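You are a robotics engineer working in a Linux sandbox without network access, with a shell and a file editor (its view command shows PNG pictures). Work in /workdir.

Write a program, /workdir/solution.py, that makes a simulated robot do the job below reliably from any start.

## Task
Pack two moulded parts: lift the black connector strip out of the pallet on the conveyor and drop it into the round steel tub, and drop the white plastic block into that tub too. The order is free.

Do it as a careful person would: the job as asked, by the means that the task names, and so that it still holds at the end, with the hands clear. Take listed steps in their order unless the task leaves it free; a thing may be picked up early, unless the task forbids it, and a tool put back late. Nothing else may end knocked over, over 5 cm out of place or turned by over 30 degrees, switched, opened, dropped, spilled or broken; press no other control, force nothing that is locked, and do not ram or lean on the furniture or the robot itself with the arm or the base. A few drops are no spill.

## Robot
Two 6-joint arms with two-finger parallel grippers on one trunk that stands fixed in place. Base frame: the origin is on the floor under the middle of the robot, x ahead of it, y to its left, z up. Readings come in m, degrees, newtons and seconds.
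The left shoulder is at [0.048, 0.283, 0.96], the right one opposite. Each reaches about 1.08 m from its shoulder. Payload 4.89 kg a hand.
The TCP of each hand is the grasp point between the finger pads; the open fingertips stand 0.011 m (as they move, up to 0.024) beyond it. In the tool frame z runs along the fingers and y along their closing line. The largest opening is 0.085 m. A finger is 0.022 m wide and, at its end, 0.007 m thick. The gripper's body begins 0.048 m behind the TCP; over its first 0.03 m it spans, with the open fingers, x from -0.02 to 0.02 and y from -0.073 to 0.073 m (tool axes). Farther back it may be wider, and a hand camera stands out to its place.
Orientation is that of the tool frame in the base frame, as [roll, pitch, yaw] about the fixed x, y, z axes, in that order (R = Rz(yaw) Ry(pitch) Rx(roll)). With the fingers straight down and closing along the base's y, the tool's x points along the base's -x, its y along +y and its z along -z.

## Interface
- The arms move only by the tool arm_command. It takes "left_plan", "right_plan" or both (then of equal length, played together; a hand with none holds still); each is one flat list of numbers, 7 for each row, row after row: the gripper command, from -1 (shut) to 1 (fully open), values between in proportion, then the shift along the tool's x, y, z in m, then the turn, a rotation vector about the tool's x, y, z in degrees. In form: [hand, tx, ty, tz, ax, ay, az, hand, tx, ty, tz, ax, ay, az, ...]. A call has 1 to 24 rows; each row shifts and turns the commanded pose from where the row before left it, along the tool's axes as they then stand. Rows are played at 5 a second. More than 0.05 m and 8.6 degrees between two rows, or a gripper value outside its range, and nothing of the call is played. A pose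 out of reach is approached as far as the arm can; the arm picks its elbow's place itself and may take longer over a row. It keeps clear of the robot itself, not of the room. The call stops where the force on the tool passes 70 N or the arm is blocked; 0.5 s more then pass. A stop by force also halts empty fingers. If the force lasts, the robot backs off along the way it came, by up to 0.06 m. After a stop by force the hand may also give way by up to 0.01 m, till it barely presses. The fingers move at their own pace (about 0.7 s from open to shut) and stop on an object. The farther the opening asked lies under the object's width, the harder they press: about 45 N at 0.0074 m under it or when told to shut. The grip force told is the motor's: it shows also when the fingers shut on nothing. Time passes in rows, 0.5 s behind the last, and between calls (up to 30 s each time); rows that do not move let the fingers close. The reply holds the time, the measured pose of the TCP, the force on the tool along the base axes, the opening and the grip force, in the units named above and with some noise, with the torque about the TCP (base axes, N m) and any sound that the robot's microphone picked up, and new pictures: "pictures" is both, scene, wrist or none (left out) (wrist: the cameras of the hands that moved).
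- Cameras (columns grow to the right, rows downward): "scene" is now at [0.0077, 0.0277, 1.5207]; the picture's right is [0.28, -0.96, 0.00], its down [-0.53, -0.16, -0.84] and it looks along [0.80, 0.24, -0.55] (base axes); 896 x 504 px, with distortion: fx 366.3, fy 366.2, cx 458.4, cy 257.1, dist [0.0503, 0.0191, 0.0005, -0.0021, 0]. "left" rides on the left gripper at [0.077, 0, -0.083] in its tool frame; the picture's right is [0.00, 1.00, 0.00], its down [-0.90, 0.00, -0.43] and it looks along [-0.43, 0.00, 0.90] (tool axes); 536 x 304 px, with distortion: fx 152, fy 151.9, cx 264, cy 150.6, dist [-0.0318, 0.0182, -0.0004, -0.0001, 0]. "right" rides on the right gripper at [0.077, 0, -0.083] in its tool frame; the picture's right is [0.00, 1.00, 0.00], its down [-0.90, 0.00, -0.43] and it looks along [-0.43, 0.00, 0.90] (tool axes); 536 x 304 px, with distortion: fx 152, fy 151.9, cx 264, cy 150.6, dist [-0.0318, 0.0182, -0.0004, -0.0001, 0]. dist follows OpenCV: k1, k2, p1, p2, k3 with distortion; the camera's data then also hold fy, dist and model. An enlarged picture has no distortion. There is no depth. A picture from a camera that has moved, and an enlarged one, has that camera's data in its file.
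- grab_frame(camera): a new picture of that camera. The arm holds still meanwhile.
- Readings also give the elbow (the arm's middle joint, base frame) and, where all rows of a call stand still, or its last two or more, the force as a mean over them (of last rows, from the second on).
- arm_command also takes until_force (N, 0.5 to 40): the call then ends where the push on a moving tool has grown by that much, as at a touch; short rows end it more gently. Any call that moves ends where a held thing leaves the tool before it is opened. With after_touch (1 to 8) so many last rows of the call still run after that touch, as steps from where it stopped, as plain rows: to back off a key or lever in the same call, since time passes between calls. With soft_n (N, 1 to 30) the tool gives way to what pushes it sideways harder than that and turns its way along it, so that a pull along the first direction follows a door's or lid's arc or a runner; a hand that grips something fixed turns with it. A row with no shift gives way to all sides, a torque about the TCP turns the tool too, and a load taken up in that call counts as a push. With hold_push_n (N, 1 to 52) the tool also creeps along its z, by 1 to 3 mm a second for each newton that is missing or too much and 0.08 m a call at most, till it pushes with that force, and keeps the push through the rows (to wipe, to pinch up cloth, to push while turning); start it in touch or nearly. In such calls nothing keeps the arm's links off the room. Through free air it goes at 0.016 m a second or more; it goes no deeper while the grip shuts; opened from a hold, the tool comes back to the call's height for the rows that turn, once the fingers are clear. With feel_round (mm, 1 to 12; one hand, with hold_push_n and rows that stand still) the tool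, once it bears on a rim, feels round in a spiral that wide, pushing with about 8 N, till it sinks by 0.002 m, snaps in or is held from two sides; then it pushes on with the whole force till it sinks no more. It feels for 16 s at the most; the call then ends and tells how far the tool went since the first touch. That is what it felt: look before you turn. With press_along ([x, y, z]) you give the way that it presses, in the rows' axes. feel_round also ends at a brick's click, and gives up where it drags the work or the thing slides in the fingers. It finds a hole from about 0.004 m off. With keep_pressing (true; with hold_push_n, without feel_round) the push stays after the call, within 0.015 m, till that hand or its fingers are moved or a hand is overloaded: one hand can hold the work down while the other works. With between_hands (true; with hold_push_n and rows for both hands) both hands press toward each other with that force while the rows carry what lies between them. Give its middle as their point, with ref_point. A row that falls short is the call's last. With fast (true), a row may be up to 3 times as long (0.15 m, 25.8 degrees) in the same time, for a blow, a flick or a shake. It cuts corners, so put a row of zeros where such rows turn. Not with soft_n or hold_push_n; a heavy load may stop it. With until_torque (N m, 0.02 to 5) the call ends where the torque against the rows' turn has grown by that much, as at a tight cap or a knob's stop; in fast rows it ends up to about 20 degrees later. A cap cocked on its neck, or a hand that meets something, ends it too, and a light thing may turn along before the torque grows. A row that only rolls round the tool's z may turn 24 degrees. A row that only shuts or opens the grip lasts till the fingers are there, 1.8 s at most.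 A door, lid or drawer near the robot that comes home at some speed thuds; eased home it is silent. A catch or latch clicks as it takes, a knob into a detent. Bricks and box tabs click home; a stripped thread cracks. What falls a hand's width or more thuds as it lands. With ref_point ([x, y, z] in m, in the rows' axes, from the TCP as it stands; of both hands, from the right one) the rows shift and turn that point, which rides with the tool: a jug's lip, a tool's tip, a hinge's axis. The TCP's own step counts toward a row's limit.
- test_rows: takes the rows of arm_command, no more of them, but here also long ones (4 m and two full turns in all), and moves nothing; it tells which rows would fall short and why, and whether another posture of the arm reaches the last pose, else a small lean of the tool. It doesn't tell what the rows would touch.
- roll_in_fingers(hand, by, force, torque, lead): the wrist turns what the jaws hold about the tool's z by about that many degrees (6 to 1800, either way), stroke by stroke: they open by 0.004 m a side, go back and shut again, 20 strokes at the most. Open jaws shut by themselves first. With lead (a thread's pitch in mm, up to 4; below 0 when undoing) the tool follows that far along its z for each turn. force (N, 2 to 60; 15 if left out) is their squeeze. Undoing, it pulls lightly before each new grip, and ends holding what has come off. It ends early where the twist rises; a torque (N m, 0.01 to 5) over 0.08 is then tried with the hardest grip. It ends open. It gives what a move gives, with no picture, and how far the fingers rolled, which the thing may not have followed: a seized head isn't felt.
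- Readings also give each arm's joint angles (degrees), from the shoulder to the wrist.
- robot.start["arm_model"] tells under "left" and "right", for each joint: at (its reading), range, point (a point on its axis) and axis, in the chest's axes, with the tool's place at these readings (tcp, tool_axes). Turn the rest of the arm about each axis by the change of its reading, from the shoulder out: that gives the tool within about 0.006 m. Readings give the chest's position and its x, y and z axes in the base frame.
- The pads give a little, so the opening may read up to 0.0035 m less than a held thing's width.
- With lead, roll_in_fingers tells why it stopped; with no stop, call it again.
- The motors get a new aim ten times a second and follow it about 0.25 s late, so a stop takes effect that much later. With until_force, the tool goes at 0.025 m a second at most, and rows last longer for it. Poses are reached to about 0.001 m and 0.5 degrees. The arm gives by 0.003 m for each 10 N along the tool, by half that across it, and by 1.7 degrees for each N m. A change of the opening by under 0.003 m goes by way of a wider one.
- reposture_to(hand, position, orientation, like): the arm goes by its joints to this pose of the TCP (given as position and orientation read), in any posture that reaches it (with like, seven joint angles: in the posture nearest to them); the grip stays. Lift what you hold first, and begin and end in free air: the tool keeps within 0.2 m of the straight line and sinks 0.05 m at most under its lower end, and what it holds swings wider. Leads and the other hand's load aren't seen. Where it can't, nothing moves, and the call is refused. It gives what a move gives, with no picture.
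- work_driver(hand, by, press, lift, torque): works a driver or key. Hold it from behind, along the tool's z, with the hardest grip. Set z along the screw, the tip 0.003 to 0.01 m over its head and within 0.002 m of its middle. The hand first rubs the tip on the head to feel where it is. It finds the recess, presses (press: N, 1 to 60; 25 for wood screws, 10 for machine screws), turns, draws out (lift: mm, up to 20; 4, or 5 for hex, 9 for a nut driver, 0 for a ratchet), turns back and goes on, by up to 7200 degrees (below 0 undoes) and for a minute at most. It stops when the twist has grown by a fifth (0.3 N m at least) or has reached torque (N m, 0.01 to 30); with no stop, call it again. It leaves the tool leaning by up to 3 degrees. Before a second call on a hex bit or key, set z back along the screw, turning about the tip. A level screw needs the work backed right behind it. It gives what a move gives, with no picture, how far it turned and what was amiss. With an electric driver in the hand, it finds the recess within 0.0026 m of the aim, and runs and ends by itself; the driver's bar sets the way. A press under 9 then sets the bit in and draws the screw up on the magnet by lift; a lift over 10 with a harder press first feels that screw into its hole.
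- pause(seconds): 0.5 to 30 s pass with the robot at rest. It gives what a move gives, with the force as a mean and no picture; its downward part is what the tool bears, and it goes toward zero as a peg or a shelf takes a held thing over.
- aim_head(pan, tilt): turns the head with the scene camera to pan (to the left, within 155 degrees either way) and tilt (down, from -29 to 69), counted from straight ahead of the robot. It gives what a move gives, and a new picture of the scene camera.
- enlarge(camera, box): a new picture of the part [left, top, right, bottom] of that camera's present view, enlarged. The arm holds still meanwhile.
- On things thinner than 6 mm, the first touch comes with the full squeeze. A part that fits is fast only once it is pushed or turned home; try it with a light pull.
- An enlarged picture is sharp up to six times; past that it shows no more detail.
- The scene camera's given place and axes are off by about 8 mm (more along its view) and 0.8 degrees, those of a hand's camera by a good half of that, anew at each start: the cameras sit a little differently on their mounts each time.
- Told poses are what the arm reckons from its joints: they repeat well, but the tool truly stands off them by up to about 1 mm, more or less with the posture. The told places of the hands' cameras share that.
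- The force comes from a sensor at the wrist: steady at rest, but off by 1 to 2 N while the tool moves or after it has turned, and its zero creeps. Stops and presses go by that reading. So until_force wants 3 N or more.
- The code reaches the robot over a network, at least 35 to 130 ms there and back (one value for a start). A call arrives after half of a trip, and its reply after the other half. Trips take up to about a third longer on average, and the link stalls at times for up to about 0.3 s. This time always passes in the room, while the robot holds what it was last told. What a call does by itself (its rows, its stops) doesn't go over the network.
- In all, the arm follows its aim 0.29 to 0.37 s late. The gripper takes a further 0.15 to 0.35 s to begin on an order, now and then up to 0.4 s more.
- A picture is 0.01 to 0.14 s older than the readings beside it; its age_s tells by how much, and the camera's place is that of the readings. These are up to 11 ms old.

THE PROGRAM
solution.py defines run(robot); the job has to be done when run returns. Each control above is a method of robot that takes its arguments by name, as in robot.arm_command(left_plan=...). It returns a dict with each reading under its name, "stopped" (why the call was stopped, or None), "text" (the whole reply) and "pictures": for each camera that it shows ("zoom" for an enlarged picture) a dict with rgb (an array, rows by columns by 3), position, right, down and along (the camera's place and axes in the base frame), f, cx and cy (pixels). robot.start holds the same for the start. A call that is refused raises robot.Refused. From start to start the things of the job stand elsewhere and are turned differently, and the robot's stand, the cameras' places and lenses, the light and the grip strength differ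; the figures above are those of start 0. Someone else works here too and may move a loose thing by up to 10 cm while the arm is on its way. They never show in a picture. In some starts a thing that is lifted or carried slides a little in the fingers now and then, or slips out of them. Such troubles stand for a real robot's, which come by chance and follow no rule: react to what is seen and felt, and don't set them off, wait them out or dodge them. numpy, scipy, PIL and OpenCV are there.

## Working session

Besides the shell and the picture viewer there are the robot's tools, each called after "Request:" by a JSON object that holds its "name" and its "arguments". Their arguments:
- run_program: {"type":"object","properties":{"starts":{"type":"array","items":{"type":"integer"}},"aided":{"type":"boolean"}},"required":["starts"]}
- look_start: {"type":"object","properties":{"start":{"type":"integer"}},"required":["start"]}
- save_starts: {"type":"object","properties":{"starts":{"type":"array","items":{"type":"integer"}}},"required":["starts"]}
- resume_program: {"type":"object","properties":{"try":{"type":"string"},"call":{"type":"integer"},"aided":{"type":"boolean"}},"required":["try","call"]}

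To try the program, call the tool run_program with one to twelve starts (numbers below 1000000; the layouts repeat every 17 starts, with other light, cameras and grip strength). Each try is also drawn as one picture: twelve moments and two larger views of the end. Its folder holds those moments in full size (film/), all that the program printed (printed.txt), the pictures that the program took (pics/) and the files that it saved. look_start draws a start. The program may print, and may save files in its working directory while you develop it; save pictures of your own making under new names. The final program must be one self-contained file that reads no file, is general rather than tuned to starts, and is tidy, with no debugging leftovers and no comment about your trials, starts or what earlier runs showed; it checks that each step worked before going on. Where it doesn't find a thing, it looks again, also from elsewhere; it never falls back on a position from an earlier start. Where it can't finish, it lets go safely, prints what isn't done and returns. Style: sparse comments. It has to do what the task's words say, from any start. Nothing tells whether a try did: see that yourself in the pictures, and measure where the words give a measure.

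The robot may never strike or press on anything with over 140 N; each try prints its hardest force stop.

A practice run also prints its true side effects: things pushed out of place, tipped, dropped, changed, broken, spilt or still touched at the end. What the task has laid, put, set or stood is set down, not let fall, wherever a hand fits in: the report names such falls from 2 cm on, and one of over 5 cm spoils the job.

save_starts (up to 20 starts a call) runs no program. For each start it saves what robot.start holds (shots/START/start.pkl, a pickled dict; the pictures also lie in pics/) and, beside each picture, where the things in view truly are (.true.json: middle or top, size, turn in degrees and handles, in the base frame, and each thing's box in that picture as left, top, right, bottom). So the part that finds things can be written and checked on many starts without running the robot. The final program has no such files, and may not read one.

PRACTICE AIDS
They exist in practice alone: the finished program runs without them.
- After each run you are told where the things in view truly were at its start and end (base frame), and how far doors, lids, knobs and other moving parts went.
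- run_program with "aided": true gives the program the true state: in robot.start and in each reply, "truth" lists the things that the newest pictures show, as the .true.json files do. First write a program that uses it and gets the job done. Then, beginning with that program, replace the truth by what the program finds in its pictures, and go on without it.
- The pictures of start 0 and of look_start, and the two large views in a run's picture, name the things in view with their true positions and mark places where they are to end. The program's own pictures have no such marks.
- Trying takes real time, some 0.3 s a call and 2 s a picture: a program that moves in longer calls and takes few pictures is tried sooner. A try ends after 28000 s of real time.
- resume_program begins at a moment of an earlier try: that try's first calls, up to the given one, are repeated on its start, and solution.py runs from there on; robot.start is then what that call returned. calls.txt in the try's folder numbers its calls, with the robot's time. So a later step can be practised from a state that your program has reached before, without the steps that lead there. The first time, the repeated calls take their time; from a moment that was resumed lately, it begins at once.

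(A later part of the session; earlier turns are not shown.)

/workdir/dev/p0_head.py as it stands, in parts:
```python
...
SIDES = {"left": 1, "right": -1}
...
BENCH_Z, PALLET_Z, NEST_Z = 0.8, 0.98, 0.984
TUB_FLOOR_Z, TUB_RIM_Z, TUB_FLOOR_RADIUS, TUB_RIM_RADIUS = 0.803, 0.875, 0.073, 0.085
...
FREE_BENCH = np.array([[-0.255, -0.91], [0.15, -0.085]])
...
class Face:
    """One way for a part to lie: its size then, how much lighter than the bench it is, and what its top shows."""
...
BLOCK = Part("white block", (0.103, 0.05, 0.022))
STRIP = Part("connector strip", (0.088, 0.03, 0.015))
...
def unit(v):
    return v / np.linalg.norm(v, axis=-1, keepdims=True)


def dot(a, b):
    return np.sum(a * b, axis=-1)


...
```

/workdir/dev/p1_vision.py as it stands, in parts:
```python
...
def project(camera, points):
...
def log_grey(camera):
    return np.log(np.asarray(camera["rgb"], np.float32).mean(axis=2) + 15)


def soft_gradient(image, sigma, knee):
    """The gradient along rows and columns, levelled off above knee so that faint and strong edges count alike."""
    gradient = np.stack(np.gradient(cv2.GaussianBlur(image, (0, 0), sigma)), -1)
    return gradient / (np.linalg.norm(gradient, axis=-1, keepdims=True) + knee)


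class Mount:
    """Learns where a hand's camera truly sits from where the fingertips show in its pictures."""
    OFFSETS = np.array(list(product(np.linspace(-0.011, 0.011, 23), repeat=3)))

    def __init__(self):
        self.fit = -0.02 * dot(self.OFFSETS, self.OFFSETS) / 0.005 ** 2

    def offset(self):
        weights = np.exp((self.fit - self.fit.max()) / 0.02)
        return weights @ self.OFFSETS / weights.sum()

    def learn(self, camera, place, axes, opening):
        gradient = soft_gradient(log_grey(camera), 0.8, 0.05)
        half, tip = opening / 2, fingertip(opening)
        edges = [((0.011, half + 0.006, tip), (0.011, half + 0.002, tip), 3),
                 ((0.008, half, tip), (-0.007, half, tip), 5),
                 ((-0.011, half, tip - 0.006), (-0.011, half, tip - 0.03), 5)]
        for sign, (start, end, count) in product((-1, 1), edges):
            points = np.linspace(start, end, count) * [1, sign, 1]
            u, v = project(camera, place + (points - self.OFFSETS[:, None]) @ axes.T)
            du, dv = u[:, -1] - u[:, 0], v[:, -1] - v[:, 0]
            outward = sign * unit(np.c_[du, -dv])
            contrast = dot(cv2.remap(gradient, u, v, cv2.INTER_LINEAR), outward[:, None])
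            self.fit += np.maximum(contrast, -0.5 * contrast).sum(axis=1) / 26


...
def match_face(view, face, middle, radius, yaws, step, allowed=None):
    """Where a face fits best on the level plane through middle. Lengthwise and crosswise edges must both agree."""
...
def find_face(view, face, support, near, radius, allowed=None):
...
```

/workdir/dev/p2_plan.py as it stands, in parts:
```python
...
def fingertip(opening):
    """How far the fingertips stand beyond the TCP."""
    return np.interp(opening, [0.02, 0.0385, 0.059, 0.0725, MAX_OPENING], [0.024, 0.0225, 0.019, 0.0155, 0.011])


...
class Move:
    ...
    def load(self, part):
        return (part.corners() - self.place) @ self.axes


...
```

View /tmp/s2.png

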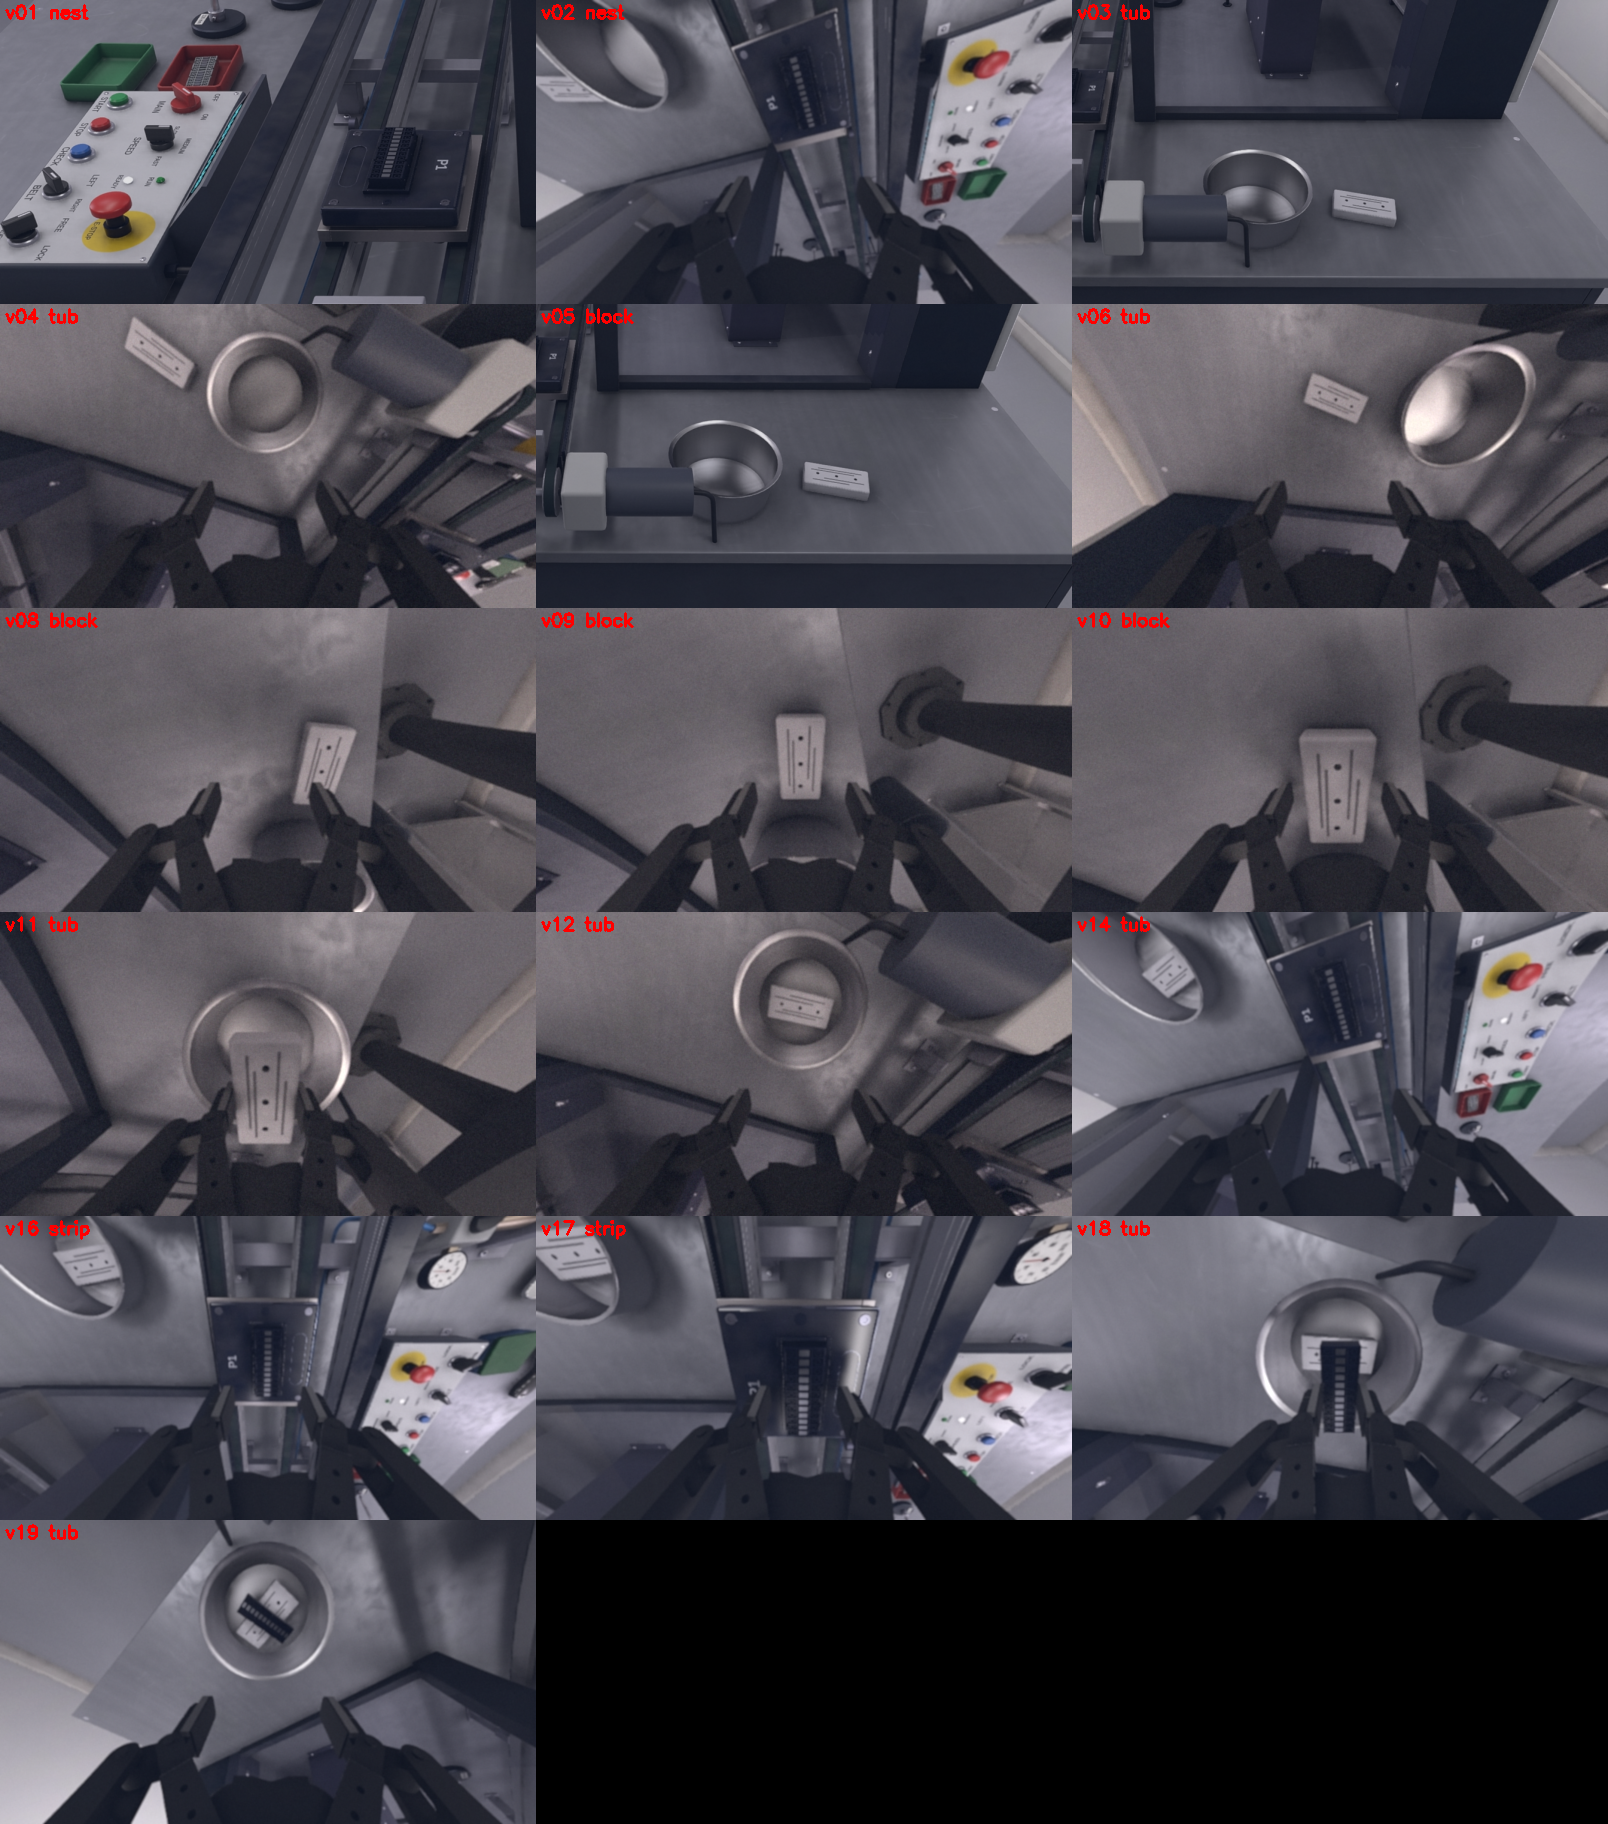

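```bash
cd /workdir/dev; python t_cal.py ../runs/006_start{0,1,2,3,4,5,7,8}
```

```text
t0 l fingers first [ 4.7 -0.7 -5.1] last [ 1.  2.  4.] | parts s[ 1.6  1.4 -2. ] s[ 1.4  1.4 -0. ]
t0 r fingers first [-6.6 -2.1 -1. ] last [-5. -2. -0.] | parts b[-5.6 -0.  -3.5] b[-3.  -1.9 -3.7] b[-6.4 -0.3 -3.6]
t1 l fingers first [ 1.1 -3.4  0.9] last [-2. -2.  8.] | parts b[-3.  -0.   3.2] b[-2.9 -0.7  5.3] s[-2.4 -0.7  2. ] s[-1.7 -0.8  4. ]
t1 r fingers first [ 4.   4.4 -6.4] last [ 4.   4.4 -6.4] | parts
t2 l fingers first [ 0.7 -2.7 -0.6] last [ 0.8 -2.8 -0.4] | parts s[ 2.2 -2.9 -6. ] s[ 1.7 -2.1 -4. ]
t2 r fingers first [ 4.  -1.1 -5.3] last [ 4.1 -1.  -5.8] | parts b[  4.1  -3.  -12. ] b[  3.2  -1.4 -10. ] b[  3.6  -1.5 -10. ]
t3 l fingers first [-2.3  0.3 -6.5] last [-3.   0.  -8.9] | parts s[ -2.9   0.5 -13.7] b[ -3.2   1.9 -14. ] b[ -3.3   1.4 -14. ] s[ -3.    0.3 -13.7] s[  5.6   0.8 -14. ] s[  4.3   0.2 -12. ]
t3 r fingers first [ 2.2 -0.2 -5.7] last [ 2.2 -0.2 -5.7] | parts
t4 l fingers first [-0.7 -5.2  0.6] last [-6.2 -2.   7.6] | parts s[-7.3 -0.8  2. ] s[-5.8 -1.5  2. ]
t4 r fingers first [-0.3  1.  -7.2] last [-0.6  1.  -6.7] | parts b[ -1.9   0.8 -12. ] b[ -1.8   0.2 -10. ]
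t5 l fingers first [ 4.3 -4.2 -0.6] last [-1.5 -1.   7.9] | parts s[-2.1 -0.7  6. ] s[-1.9 -0.8  6. ]
t5 r fingers first [-0.1  1.8  1.5] last [-0.2  2.   1.9] | parts b[ 0.   2.8 -4. ] b[-0.3  2.8 -2. ]
t7 l fingers first [ 1.2  0.2 -2.6] last [ 1.9 -0.7 -3.9] | parts s[  1.    0.2 -10.7] b[ 2.8  1.4 -9.6] b[ 2.3  2.  -7.7] s[  2.7   0.7 -10. ] s[ 3.4  1.4 -8. ]
t7 r fingers first [ 6.8 -1.6 -7.6] last [ 8.  -1.  -7.2] | parts b[  9.6   0.  -14. ] b[  8.9  -0.6 -12. ]
t8 l fingers first [ 3.4 -5.9  1.1] last [ 4.9 -6.   6.1] | parts s[ 5.2 -5.   2. ] s[-2.5 -5.6  4. ]
t8 r fingers first [-6.3  1.  -0.2] last [-7.   1.   0.1] | parts b[-6.2  2.1 -4. ] b[-7.2  2.  -2. ]
```

```bash
cd /workdir/dev; cat > t_cal2.py <<'EOF'
import pickle,glob,sys,time
exec(open('p0_head.py').read()+open('p1_vision.py').read()+open('p2_plan.py').read())
np.set_printoptions(precision=1, suppress=True,linewidth=170,sign=' ')
BT=Face(BLOCK.size,0.5,'holes'); ST=Face(STRIP.size,0,'tabs',(0.004,-0.005))
R={}
for run in sys.argv[1:]:
    M={h:Mount() for h in SIDES}; D=[pickle.load(open(f,'rb')) for f in sorted(glob.glob(run+'/v*.pkl'))]
    last=None
    for d in D:
        v=d['view']
        if 'tool' in v and (last is None or (last!=v['position']).any()) and v['opening']>0.052:
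            M[v['side']].learn(v,*v['tool'],v['opening']); last=v['position']
    for d in D:
        v=d['view']
        if 'tool' not in v or d['kind']=='tub': continue
        n={'nest':'strip'}.get(d['kind'],d['kind']); t=d['truth'][n]; c=np.array(t['centre'])
        dist=np.linalg.norm(v['position']-c)
        top=np.array([c[0],c[1],t['foot_top_z'][1]]); F=BT if n=='block' else ST
        for bias in (0,-0.0025,-0.005):
            w=dict(v,position=v['position']+v['tool'][1]@(M[v['side']].offset()+[0,0,bias]))
            s,p,y=match_face(w,F,top,0.005,np.radians(t['yaw']+np.array([-1,0,1])),0.001)
            if s>0.35: R.setdefault((n,'bottom' if dist<0.14 else 'hover' if dist<0.2 else 'far',bias),[]).append([s*100,*((p-top)@v['tool'][1]*1000)[:2]])
for k in sorted(R): print(k,len(R[k]),np.mean(R[k],0),np.std(R[k],0))
EOF
python t_cal2.py ../runs/006_start{0,1,2,3,4,5,7,8}
```

```text
('block', 'bottom', -0.005) 9 [61.4 -0.9 -1. ] [ 4.1  0.6  1.2]
('block', 'bottom', -0.0025) 9 [62.2  1.5 -1. ] [ 3.3  0.9  1.1]
('block', 'bottom', 0) 9 [49.7  3.2 -1. ] [ 5.5  1.1  1. ]
('block', 'far', -0.005) 19 [72.4  1.5 -1.4] [ 6.7  1.2  1.2]
('block', 'far', -0.0025) 20 [68.1  1.9 -1.3] [ 10.4   1.    1.1]
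('block', 'far', 0) 20 [64.3  2.3 -1.1] [ 10.    1.    1.2]
('block', 'hover', -0.005) 13 [71.5 -0.2 -1. ] [ 6.5  1.3  0.9]
('block', 'hover', -0.0025) 13 [69.1  1.6 -1.1] [ 6.6  0.8  0.8]
('block', 'hover', 0) 13 [62.1  3.1 -1.2] [ 6.4  0.7  0.7]
('strip', 'bottom', -0.005) 8 [73.3 -1.4 -0.5] [ 4.8  0.7  0.7]
('strip', 'bottom', -0.0025) 8 [74.   0.6 -0.7] [ 3.   0.7  0.7]
('strip', 'bottom', 0) 8 [62.2  2.5 -0.7] [ 6.3  0.7  0.7]
('strip', 'far', -0.005) 21 [75.8  1.  -0.3] [ 5.5  0.9  0.9]
('strip', 'far', -0.0025) 21 [72.1  1.3 -0.3] [ 5.2  0.9  0.9]
('strip', 'far', 0) 21 [65.7  1.5 -0.3] [ 4.8  0.9  0.9]
('strip', 'hover', -0.005) 11 [77.5  0.2 -0.3] [ 2.5  0.8  0.6]
('strip', 'hover', -0.0025) 11 [74.6  0.9 -0.3] [ 2.6  0.9  0.6]
('strip', 'hover', 0) 11 [67.4  1.9 -0.3] [ 3.7  0.9  0.6]
```

```bash
cd /workdir/dev; python - <<'EOF'
s=open('p1_vision.py').read()
s=s.replace('''    OFFSETS = np.array(list(product(np.linspace(-0.011, 0.011, 23), repeat=3)))

    def __init__(self):
        self.fit = -0.02 * dot(self.OFFSETS, self.OFFSETS) / 0.005 ** 2
''','''    OFFSETS = 0.001 * np.array(list(product(range(-11, 12), range(-11, 12), range(-18, 15))))

    def __init__(self):
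        self.fit = -0.02 * np.sum((self.OFFSETS / [0.005, 0.005, 0.009]) ** 2, axis=1)
''')
s=s.replace("half, tip = opening / 2, fingertip(opening)\n        edges","half, tip = opening / 2, fingertip(opening) - 0.004\n        edges")
open('p1_vision.py','w').write(s)
EOF
cat > t_fp.py <<'EOF'
import pickle,glob,sys,time
from multiprocessing import Pool
exec(open('p0_head.py').read()+open('p1_vision.py').read()+open('p2_plan.py').read())
cv2.setNumThreads(1)
F=dict(BT=Face(BLOCK.size,0.5,'holes'),BP=Face(BLOCK.size,0.5),BS=Face((.103,.022,.05),0.5),
ST=Face(STRIP.size,0,'tabs',(0.004,-0.005)),SP=Face(STRIP.size,-1),SS=Face((.088,.015,.03),-1))
def views(run):
    M={h:Mount() for h in SIDES}; last=None
    for f in sorted(glob.glob(run+'/v*.pkl')):
        d=pickle.load(open(f,'rb')); v=d['view']
        if last is not None and np.all(last==v['position']) and 'tool' in v: continue
        last=v['position']
        if 'tool' in v:
            m=M[v['side']]
            if v['opening']>0.052: m.learn(v,*v['tool'],v['opening'])
            v['position']=v['position']+v['tool'][1]@m.offset()
        yield f,d,v
def one(run):
    out=[]
    for f,d,v in views(run):
        T=d['truth']; nest=np.array(pickle.load(open(run+'/v01.pkl','rb'))['truth']['strip']['centre'][:2])
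        tag='hand' if 'tool' in v else 'head'
        for name,face in F.items():
            c=np.array(T['block' if name[0]=='B' else 'strip']['centre'])
            for sup,box in (('bench',FREE_BENCH+[[-.04],[.04]]),('pallet',np.array([[-.1,-.1],[.1,.1]]))):
                z=BENCH_Z if sup=='bench' else PALLET_Z
                ray=c-v['position']; hit=v['position']+ray*(z+face.size[2]-v['position'][2])/min(ray[2],-1e-3)
                al=lambda p:(np.linalg.norm(p-hit[:2],axis=-1)>0.1)&(p>box[0]+nest).all(-1)&(p<box[1]+nest).all(-1)
                r=find_face(v,face,z,d['near'],max(d['radius'],0.2),al)
                out.append((name,sup,tag,r.score,f[-20:],(r.centre[:2]-nest).round(2)))
        c=np.array([*T['tub']['centre'][:2],TUB_RIM_Z])
    return out
if __name__=='__main__':
    R={}
    for o in Pool(8).map(one,sys.argv[1:]):
        for n,s,t,*r in o: R.setdefault((n,s,t),[]).append(r)
    for k in sorted(R):
        r=sorted(R[k],key=lambda x:-x[0]); print(k,*[f'{x[0]:.2f} {x[1][-10:-4]}{x[2]}' for x in r[:3]])
EOF
nproc; time python t_fp.py ../runs/006_start{0,1,2,3,4,5,7,8}; python t_vis.py ../runs/006_start{0,1,2,3,4,5,7,8}
```

```text
2
('BP', 'bench', 'hand') 0.53 t4/v10[-0.06 -0.1 ] 0.48 t3/v06[ 0.07 -0.48] 0.48 t2/v06[-0.1  -0.33]
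('BP', 'bench', 'head') 0.59 t4/v03[-0.09 -0.06] 0.59 t2/v03[-0.11 -0.12] 0.59 t2/v05[-0.11 -0.11]
('BP', 'pallet', 'hand') 0.52 t4/v02[0.1 0. ] 0.47 t8/v16[-0.06 -0.08] 0.39 t2/v02[-0.05 -0.08]
('BP', 'pallet', 'head') 0.44 t5/v03[ 0.05 -0.08] 0.44 t5/v01[ 0.05 -0.08] 0.43 t5/v05[ 0.05 -0.08]
('BS', 'bench', 'hand') 0.60 t1/v10[ 0.12 -0.37] 0.59 t8/v02[ 0.15 -0.06] 0.58 t4/v02[ 0.13 -0.06]
('BS', 'bench', 'head') 0.58 t4/v05[-0.12 -0.1 ] 0.57 t4/v03[-0.12 -0.1 ] 0.55 t0/v03[-0.1  -0.08]
('BS', 'pallet', 'hand') 0.45 t8/v15[-0.06 -0.06] 0.43 t2/v02[-0.04 -0.06] 0.42 t1/v13[ 0.07 -0.1 ]
('BS', 'pallet', 'head') 0.47 t5/v01[-0.02  0.09] 0.46 t2/v01[-0.07  0.03] 0.44 t1/v01[ 0.05 -0.04]
('BT', 'bench', 'hand') 0.42 t4/v10[-0.06 -0.1 ] 0.36 t3/v06[ 0.1  -0.46] 0.36 t4/v16[ 0.07 -0.18]
('BT', 'bench', 'head') 0.45 t2/v03[-0.11 -0.11] 0.45 t2/v05[-0.11 -0.11] 0.45 t4/v03[-0.09 -0.06]
('BT', 'pallet', 'hand') 0.37 t4/v02[0.1 0. ] 0.37 t8/v16[-0.06 -0.08] 0.33 t8/v02[0.1 0. ]
('BT', 'pallet', 'head') 0.32 t5/v05[ 0.05 -0.08] 0.31 t5/v01[ 0.05 -0.08] 0.31 t5/v03[ 0.05 -0.08]
('SP', 'bench', 'hand') 0.49 t7/v14[-0.28 -0.26] 0.48 t7/v04[ 0.16 -0.14] 0.48 t2/v02[-0.14 -0.11]
('SP', 'bench', 'head') 0.50 t5/v01[ 0.13 -0.21] 0.48 t4/v05[ 0.18 -0.14] 0.48 t2/v05[-0.04 -0.38]
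('SP', 'pallet', 'hand') 0.42 t7/v04[ 0.09 -0.01] 0.40 t4/v15[0.1  0.04] 0.40 t1/v15[ 0.1 -0. ]
('SP', 'pallet', 'head') 0.39 t2/v01[-0.09  0.1 ] 0.34 t8/v01[ 0.08 -0.05] 0.27 t7/v01[-0.1  -0.06]
('SS', 'bench', 'hand') 0.55 t2/v17[-0.12 -0.13] 0.50 t5/v04[ 0.14 -0.47] 0.49 t8/v04[-0.1  -0.78]
('SS', 'bench', 'head') 0.54 t2/v03[-0.21 -0.23] 0.54 t7/v05[-0.2  -0.21] 0.53 t7/v03[-0.2  -0.21]
('SS', 'pallet', 'hand') 0.58 t7/v02[0.09 0.  ] 0.57 t7/v18[0.1  0.01] 0.55 t1/v02[0.09 0.  ]
('SS', 'pallet', 'head') 0.36 t4/v01[-0.1  -0.09] 0.36 t8/v01[ 0.09 -0.05] 0.33 t2/v05[ 0.04 -0.09]
('ST', 'bench', 'hand') 0.34 t8/v16[-0.16 -0.09] 0.34 t7/v18[ 0.04 -0.18] 0.33 t0/v19[-0.13 -0.08]
('ST', 'bench', 'head') 0.34 t5/v05[-0.03 -0.7 ] 0.33 t2/v01[ 0.16 -0.05] 0.30 t7/v03[ 0.16 -0.62]
('ST', 'pallet', 'hand') 0.32 t8/v15[ 0.1  -0.04] 0.32 t2/v16[ 0.1  -0.04] 0.32 t8/v02[0.1  0.02]
('ST', 'pallet', 'head') 0.44 t0/v01[0.08 0.02] 0.41 t4/v01[0.09 0.01] 0.35 t7/v01[ 0.09 -0.07]
== ../runs/006_start0
SH 0.51 (-40,-18,1) | Sl 0.68 (3,2,-1) | TH 0.45 25 | Tl 0.43 2 | BH 0.66 (-33,-2,0) | Tr 0.41 3 | Br 0.76 (-1,3,0) | Br 0.78 (-1,2,0) | Br 0.13 (26,14,67) | Tr 0.40 3 | Br 0.72 (-1,3,0) | Br 0.73 (-0,2,0) | Br 0.58 (-1,1,0) | Tr 0.27 5 | Tr 0.34 4 | Br 0.59 (2,3,0) | Tl 0.46 5 | Sl 0.68 (5,2,-1) | Sl 0.75 (1,-0,-1) | Sl 0.59 (-0,1,-1) | Tl 0.29 5 | Tl 0.43 0 | Sl 0.72 (7,-1,-1) [array([ 1.,  2., -0.]), array([-5., -2., -4.])]
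== ../runs/006_start1
SH 0.57 (-29,-11,1) | Sl 0.72 (5,3,-1) | TH 0.48 16 | Tl 0.41 2 | BH 0.70 (-16,-9,-1) | Tr 0.45 7 | Br 0.78 (-2,3,-1) | Bl 0.75 (1,1,-1) | Bl 0.68 (-0,1,-1) | Tl 0.28 7 | Tl 0.41 1 | Bl 0.67 (1,3,0) | Tl 0.46 2 | Sl 0.80 (2,1,-1) | Sl 0.79 (1,1,0) | Sl 0.78 (-0,1,-1) | Tl 0.27 4 | Tl 0.42 2 | Sl 0.70 (9,1,1) [array([-2., -2.,  4.]), array([  4.2,   4.4, -10.8])]
== ../runs/006_start2
SH 0.64 (6,11,-1) | Sl 0.81 (0,0,0) | TH 0.37 15 | Tr 0.40 4 | BH 0.74 (-9,6,0) | Tr 0.51 6 | Br 0.75 (-1,2,0) | Br 0.61 (-1,0,0) | Br 0.75 (-1,0,0) | Br 0.64 (-1,0,0) | Tr 0.26 3 | Tr 0.35 2 | Br 0.72 (-1,2,0) | Tl 0.40 8 | Sl 0.81 (0,0,0) | Sl 0.80 (0,0,-1) | Sl 0.80 (-1,1,-1) | Tl 0.24 3 | Tl 0.39 1 | Sl 0.67 (6,-1,0) [array([ 0.2, -2.1, -3.6]), array([ 4. , -1. , -9.9])]
== ../runs/006_start3
SH 0.47 (-38,-18,1) | Sl 0.80 (3,1,-1) | TH 0.42 22 | Tl 0.41 3 | BH 0.72 (10,-13,-2) | Tr 0.37 4 | Br 0.77 (1,1,0) | Bl 0.73 (1,1,0) | Tl 0.44 4 | Bl 0.77 (1,1,0) | Bl 0.69 (1,-0,0) | Bl 0.64 (0,1,0) | Tl 0.29 5 | Tl 0.45 3 | Bl 0.72 (0,0,0) | Tl 0.40 4 | Sl 0.75 (0,0,-1) | Sl 0.75 (0,0,-1) | Sl 0.73 (-8,0,-1) | Tl 0.30 2 | Tl 0.46 3 | Sl 0.71 (-6,-0,0) [array([ -3. ,   0. , -12.5]), array([ 2.2, -0.1, -9.8])]
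== ../runs/006_start4
SH 0.55 (-33,-15,1) | Sl 0.81 (7,2,-1) | TH 0.38 18 | Tl 0.35 3 | BH 0.67 (-5,-28,-0) | Tr 0.20 8 | Br 0.76 (-3,3,1) | Br 0.70 (-2,1,1) | Br 0.55 (-1,1,1) | Tr 0.23 6 | Tr 0.35 5 | Br 0.69 (-2,1,1) | Tl 0.38 5 | Sl 0.80 (3,1,-1) | Sl 0.76 (2,1,-1) | Sl 0.77 (1,1,-1) | Tl 0.27 7 | Tl 0.38 4 | Sl 0.74 (1,-3,0) [array([-6.2, -2. ,  3.3]), array([ -0.4,   1. , -10.7])]
== ../runs/006_start5
SH 0.74 (8,12,-1) | Sl 0.67 (7,3,-1) | TH 0.46 28 | Tl 0.41 4 | BH 0.68 (22,-17,-1) | Tr 0.43 8 | Br 0.76 (1,-2,0) | Br 0.70 (1,1,0) | Br 0.60 (0,0,0) | Tr 0.35 7 | Tr 0.41 6 | Br 0.31 (29,-7,-89) | Tl 0.38 14 | Sl 0.71 (7,3,-1) | Sl 0.47 (2,3,1) | Sl 0.29 (3,3,1) | Tl 0.28 9 | Tl 0.44 1 | Sl 0.73 (0,-1,0) [array([-1.8, -1. ,  4. ]), array([-0.2,  2. , -2. ])]
== ../runs/006_start7
SH 0.69 (-8,-3,-1) | Sl 0.77 (3,1,1) | TH 0.43 2 | Tl 0.45 1 | BH 0.66 (5,-1,-1) | Tr 0.39 9 | Br 0.78 (2,2,0) | Br 0.60 (-3,3,0) | Br 0.72 (-1,2,1) | Br 0.62 (-1,1,1) | Tr 0.38 9 | Br 0.77 (-1,3,0) | Bl 0.77 (0,1,0) | Bl 0.70 (-1,2,0) | Tl 0.23 5 | Tl 0.46 4 | Bl 0.72 (1,2,0) | Tl 0.37 4 | Sl 0.76 (0,0,1) | Sl 0.78 (0,1,0) | Sl 0.75 (-1,1,-1) | Tl 0.27 4 | Tl 0.47 5 | Sl 0.73 (6,-1,0) [array([ 1.9, -0.9, -7.9]), array([  8.1,  -1.1, -11.3])]
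== ../runs/006_start8
SH 0.56 (10,-3,1) | Sl 0.75 (-1,1,1) | TH 0.37 15 | Tr 0.43 2 | BH 0.53 (-2,-19,0) | Tr 0.28 5 | Br 0.76 (1,1,0) | Br 0.78 (0,1,0) | Br 0.66 (-1,1,0) | Tr 0.21 2 | Tr 0.36 3 | Br 0.35 (18,1,2) | Tl 0.03 122 | Sl 0.81 (1,1,1) | Sl 0.80 (0,0,1) | Sl 0.69 (-1,0,1) | Tl 0.28 6 | Tl 0.41 2 | Sl 0.66 (16,0,0) [array([ 5. , -6. ,  2.1]), array([-7. ,  1. , -3.8])]
real	6m27.930s
user	12m10.945s
sys	0m3.007s
```

```bash
cd /workdir/dev; python - <<'EOF'
import pickle,cv2,numpy as np,glob
ims=[]
for r,n in ((5,12),(5,15),(5,16),(8,12),(0,20),(8,19)):
    d=pickle.load(open(f'../runs/006_start{r}/v{n:02d}.pkl','rb')); im=np.array(d['view']['rgb'],np.uint8)[20:260,140:400,::-1]
    im=cv2.resize(im,None,fx=2,fy=2,interpolation=cv2.INTER_CUBIC); cv2.putText(im,f'{r} {n} {d["kind"]}',(5,18),0,0.6,(0,0,255),2); ims.append(im)
cv2.imwrite('/tmp/a.png',np.vstack([np.hstack(ims[:3]),np.hstack(ims[3:])]))
EOF
```

```text
(no output)
```

View /tmp/a.png

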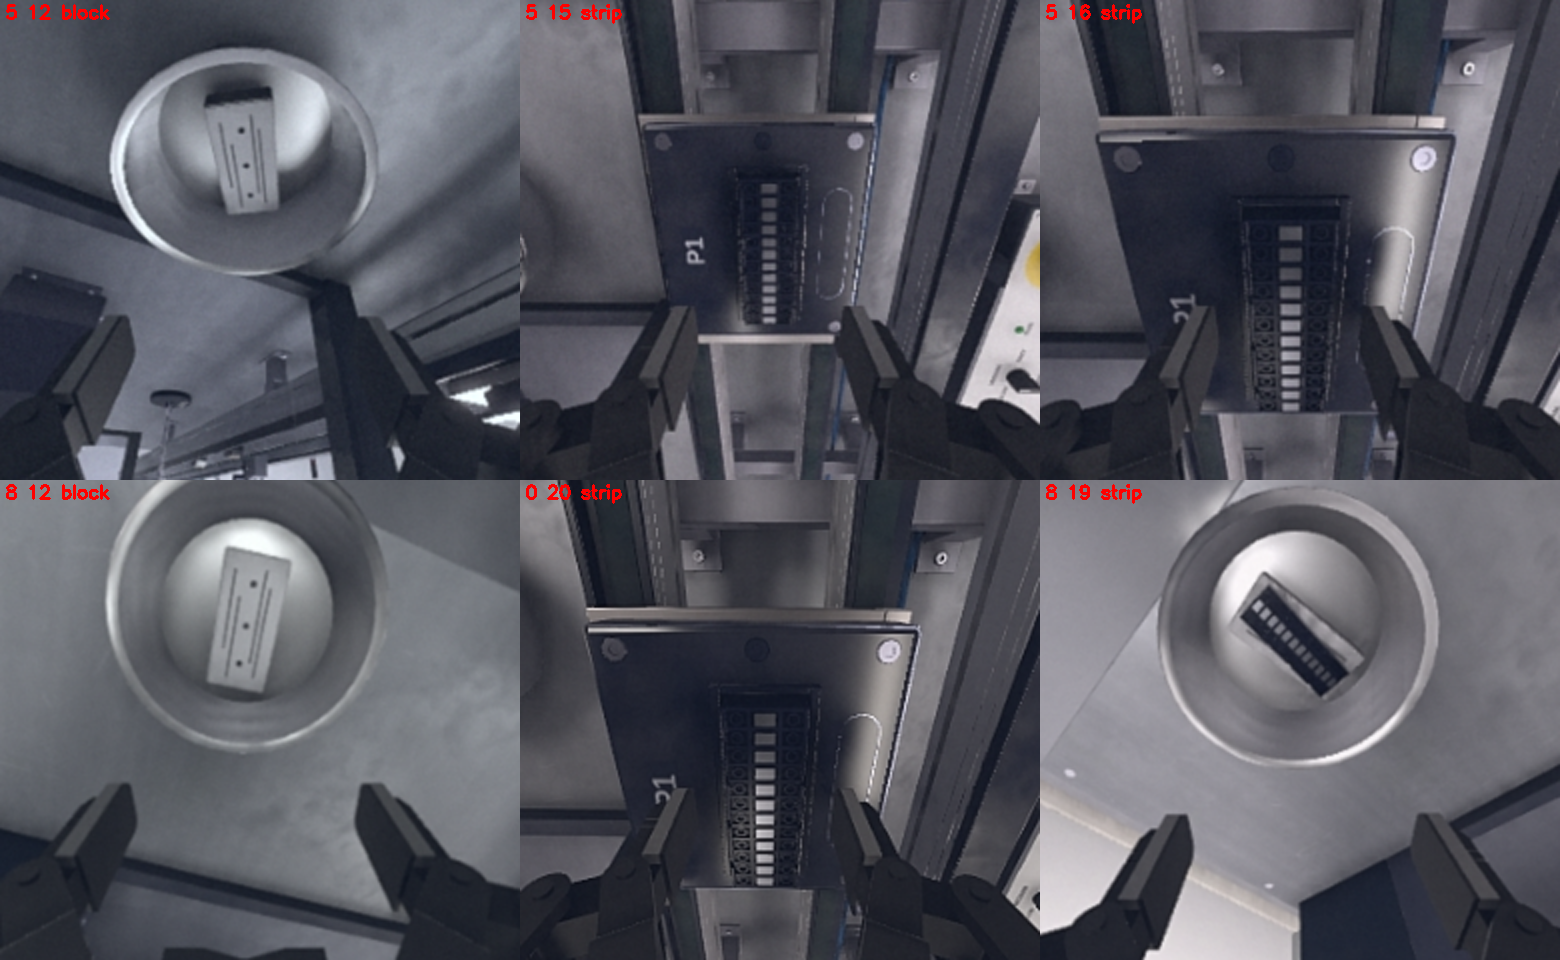

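```bash
cd /workdir/dev; cat > t_cal3.py <<'EOF'
import pickle,glob,sys,time
exec(open('p0_head.py').read()+open('p1_vision.py').read()+open('p2_plan.py').read())
np.set_printoptions(precision=1, suppress=True,linewidth=170,sign=' ')
O=Mount.OFFSETS
def fit(camera,place,axes,opening,knee,rev):
    gradient = soft_gradient(log_grey(camera), 0.8, knee); f=0
    half, tip = opening / 2, fingertip(opening)-0.004
    edges = [((0.011, half + 0.006, tip), (0.011, half + 0.002, tip), 3),
             ((0.008, half, tip), (-0.007, half, tip), 5),
             ((-0.011, half, tip - 0.006), (-0.011, half, tip - 0.03), 5)]
    for sign, (start, end, count) in product((-1, 1), edges):
        points = np.linspace(start, end, count) * [1, sign, 1]
        u, v = project(camera, place + (points - O[:, None]) @ axes.T)
        du, dv = u[:, -1] - u[:, 0], v[:, -1] - v[:, 0]
        outward = sign * unit(np.c_[du, -dv])
        c = dot(cv2.remap(gradient, u, v, cv2.INTER_LINEAR), outward[:, None])
        f=f+np.maximum(c, -rev * c).sum(axis=1) / 26
    return f
S={}
for n in (0,1,2,3,4,5,7,8):
    st=pickle.load(open(f'../shots/{n}/start.pkl','rb'))
    for h in SIDES:
        seq=[(st['pictures'][h],np.array(st[h+'_position']),Rotation.from_euler('xyz',st[h+'_orientation'],degrees=True).as_matrix(),st[h+'_opening'])]
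        for f in sorted(glob.glob(f'../runs/006_start{n}/v*.pkl')):
            v=pickle.load(open(f,'rb'))['view']
            if v.get('side')==h and v['opening']>0.052 and np.any(np.array(seq[-1][0]['position'])!=v['position']): seq.append((v,*v['tool'],v['opening']))
        S[n,h]=seq
ref={}
for knee,rev in ((0.05,0.5),(0.05,0),(0.15,0),(0.15,-1),(0.3,-1)):
    out=[];single=[]
    for k,seq in S.items():
        m=Mount(); H=[]; fs=[fit(*s,knee,rev) for s in seq]
        for f in fs: m.fit=m.fit+f; H.append(m.offset()*1000)
        ref.setdefault(k,H[-1])
        out.append(f'{k[0]}{k[1][0]}:'+','.join(f'{np.linalg.norm(h-ref[k]):.0f}' for h in H[:3]+H[-1:]))
        for f in fs: m=Mount(); m.fit=m.fit+f; single.append(np.linalg.norm(m.offset()*1000-ref[k]))
    print(knee,rev,'single >3mm: %d/%d'%((np.array(single)>3).sum(),len(single)),*out)
EOF
python t_cal3.py
cat > t_b.py <<'EOF'
import sys; sys.argv=sys.argv[:1]
exec(open('t_fp.py').read().split("def one")[0])
BM=Face(BLOCK.size,0,'holes',(-0.01,-0.004))
for n in (0,2,5,8):
    out=[]
    for f,d,v in views(f'../runs/006_start{n}'):
        t=d['truth']['block']; c=np.array(t['centre'])
        if 'tool' not in v or c[2]>0.82 or np.linalg.norm(d['near'][:2]-c[:2])>0.1: continue
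        r=find_face(v,BM,t['foot_top_z'][0],c,0.08)
        q=find_face(v,BM,BENCH_Z,c,0.2,lambda p:np.linalg.norm(p-c[:2],axis=-1)>0.09)
        out.append(f'{r.score:.2f}({1000*np.linalg.norm(r.centre-c):.0f}) fp {q.score:.2f}')
    print(n,' | '.join(out))
EOF
python t_b.py
```

```text
0.05 0.5 single >3mm: 23/106 0l:1,1,0,0 0r:1,1,1,0 1l:1,1,0,0 1r:0,0,0 2l:1,0,0,0 2r:0,0,0,0 3l:1,1,1,0 3r:1,0,0 4l:9,9,0,0 4r:1,0,0,0 5l:1,5,0,0 5r:0,0,0,0 7l:1,0,1,0 7r:1,1,0,0 8l:0,1,0,0 8r:0,0,0,0
0.05 0 single >3mm: 27/106 0l:1,2,0,0 0r:1,1,1,0 1l:1,1,0,0 1r:0,0,0 2l:1,0,0,1 2r:0,0,0,0 3l:1,1,1,0 3r:1,0,0 4l:9,9,0,0 4r:1,0,0,0 5l:1,10,1,0 5r:0,0,0,0 7l:1,1,1,1 7r:1,1,1,0 8l:0,1,0,0 8r:0,0,0,0
0.15 0 single >3mm: 27/106 0l:1,2,0,0 0r:1,1,1,0 1l:1,2,0,0 1r:0,0,0 2l:1,0,0,0 2r:0,0,0,0 3l:1,1,1,0 3r:1,0,0 4l:9,10,0,0 4r:1,0,0,0 5l:2,10,6,1 5r:0,0,0,0 7l:1,1,1,0 7r:1,1,1,0 8l:0,1,0,0 8r:0,0,0,0
0.15 -1 single >3mm: 29/106 0l:1,3,1,1 0r:1,1,1,0 1l:1,2,1,0 1r:0,0,0 2l:1,0,0,1 2r:0,0,0,0 3l:1,1,1,1 3r:1,1,1 4l:9,9,5,7 4r:1,1,0,0 5l:2,11,11,10 5r:1,4,0,0 7l:1,1,1,1 7r:1,1,1,0 8l:1,1,1,0 8r:0,0,0,0
0.3 -1 single >3mm: 34/106 0l:1,3,1,1 0r:1,1,1,0 1l:1,2,1,0 1r:2,0,0 2l:1,0,0,0 2r:1,0,0,0 3l:2,1,1,1 3r:1,1,1 4l:9,10,6,3 4r:1,1,0,0 5l:3,10,10,10 5r:1,3,0,0 7l:1,1,1,1 7r:4,1,1,1 8l:1,1,1,1 8r:0,0,0,0
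0 0.68(2) fp 0.14 | 0.53(3) fp 0.16 | 0.65(2) fp 0.15 | 0.56(1) fp 0.16 | 0.60(4) fp 0.14 | 0.58(1) fp 0.28 | 0.35(19) fp 0.16 | 0.27(12) fp 0.17
2 0.44(30) fp 0.15 | 0.63(1) fp 0.12 | 0.59(0) fp 0.13 | 0.59(2) fp 0.17 | 0.58(3) fp 0.11 | 0.16(69) fp 0.15 | 0.21(17) fp 0.15
5 0.65(1) fp 0.18 | 0.59(1) fp 0.15 | 0.60(3) fp 0.16 | 0.49(14) fp 0.20 | 0.17(69) fp 0.18 | 0.25(26) fp 0.16
8 0.68(1) fp 0.14 | 0.62(2) fp 0.20 | 0.60(1) fp 0.21 | 0.00(10) fp 0.09 | 0.39(22) fp 0.33 | 0.20(32) fp 0.17
```

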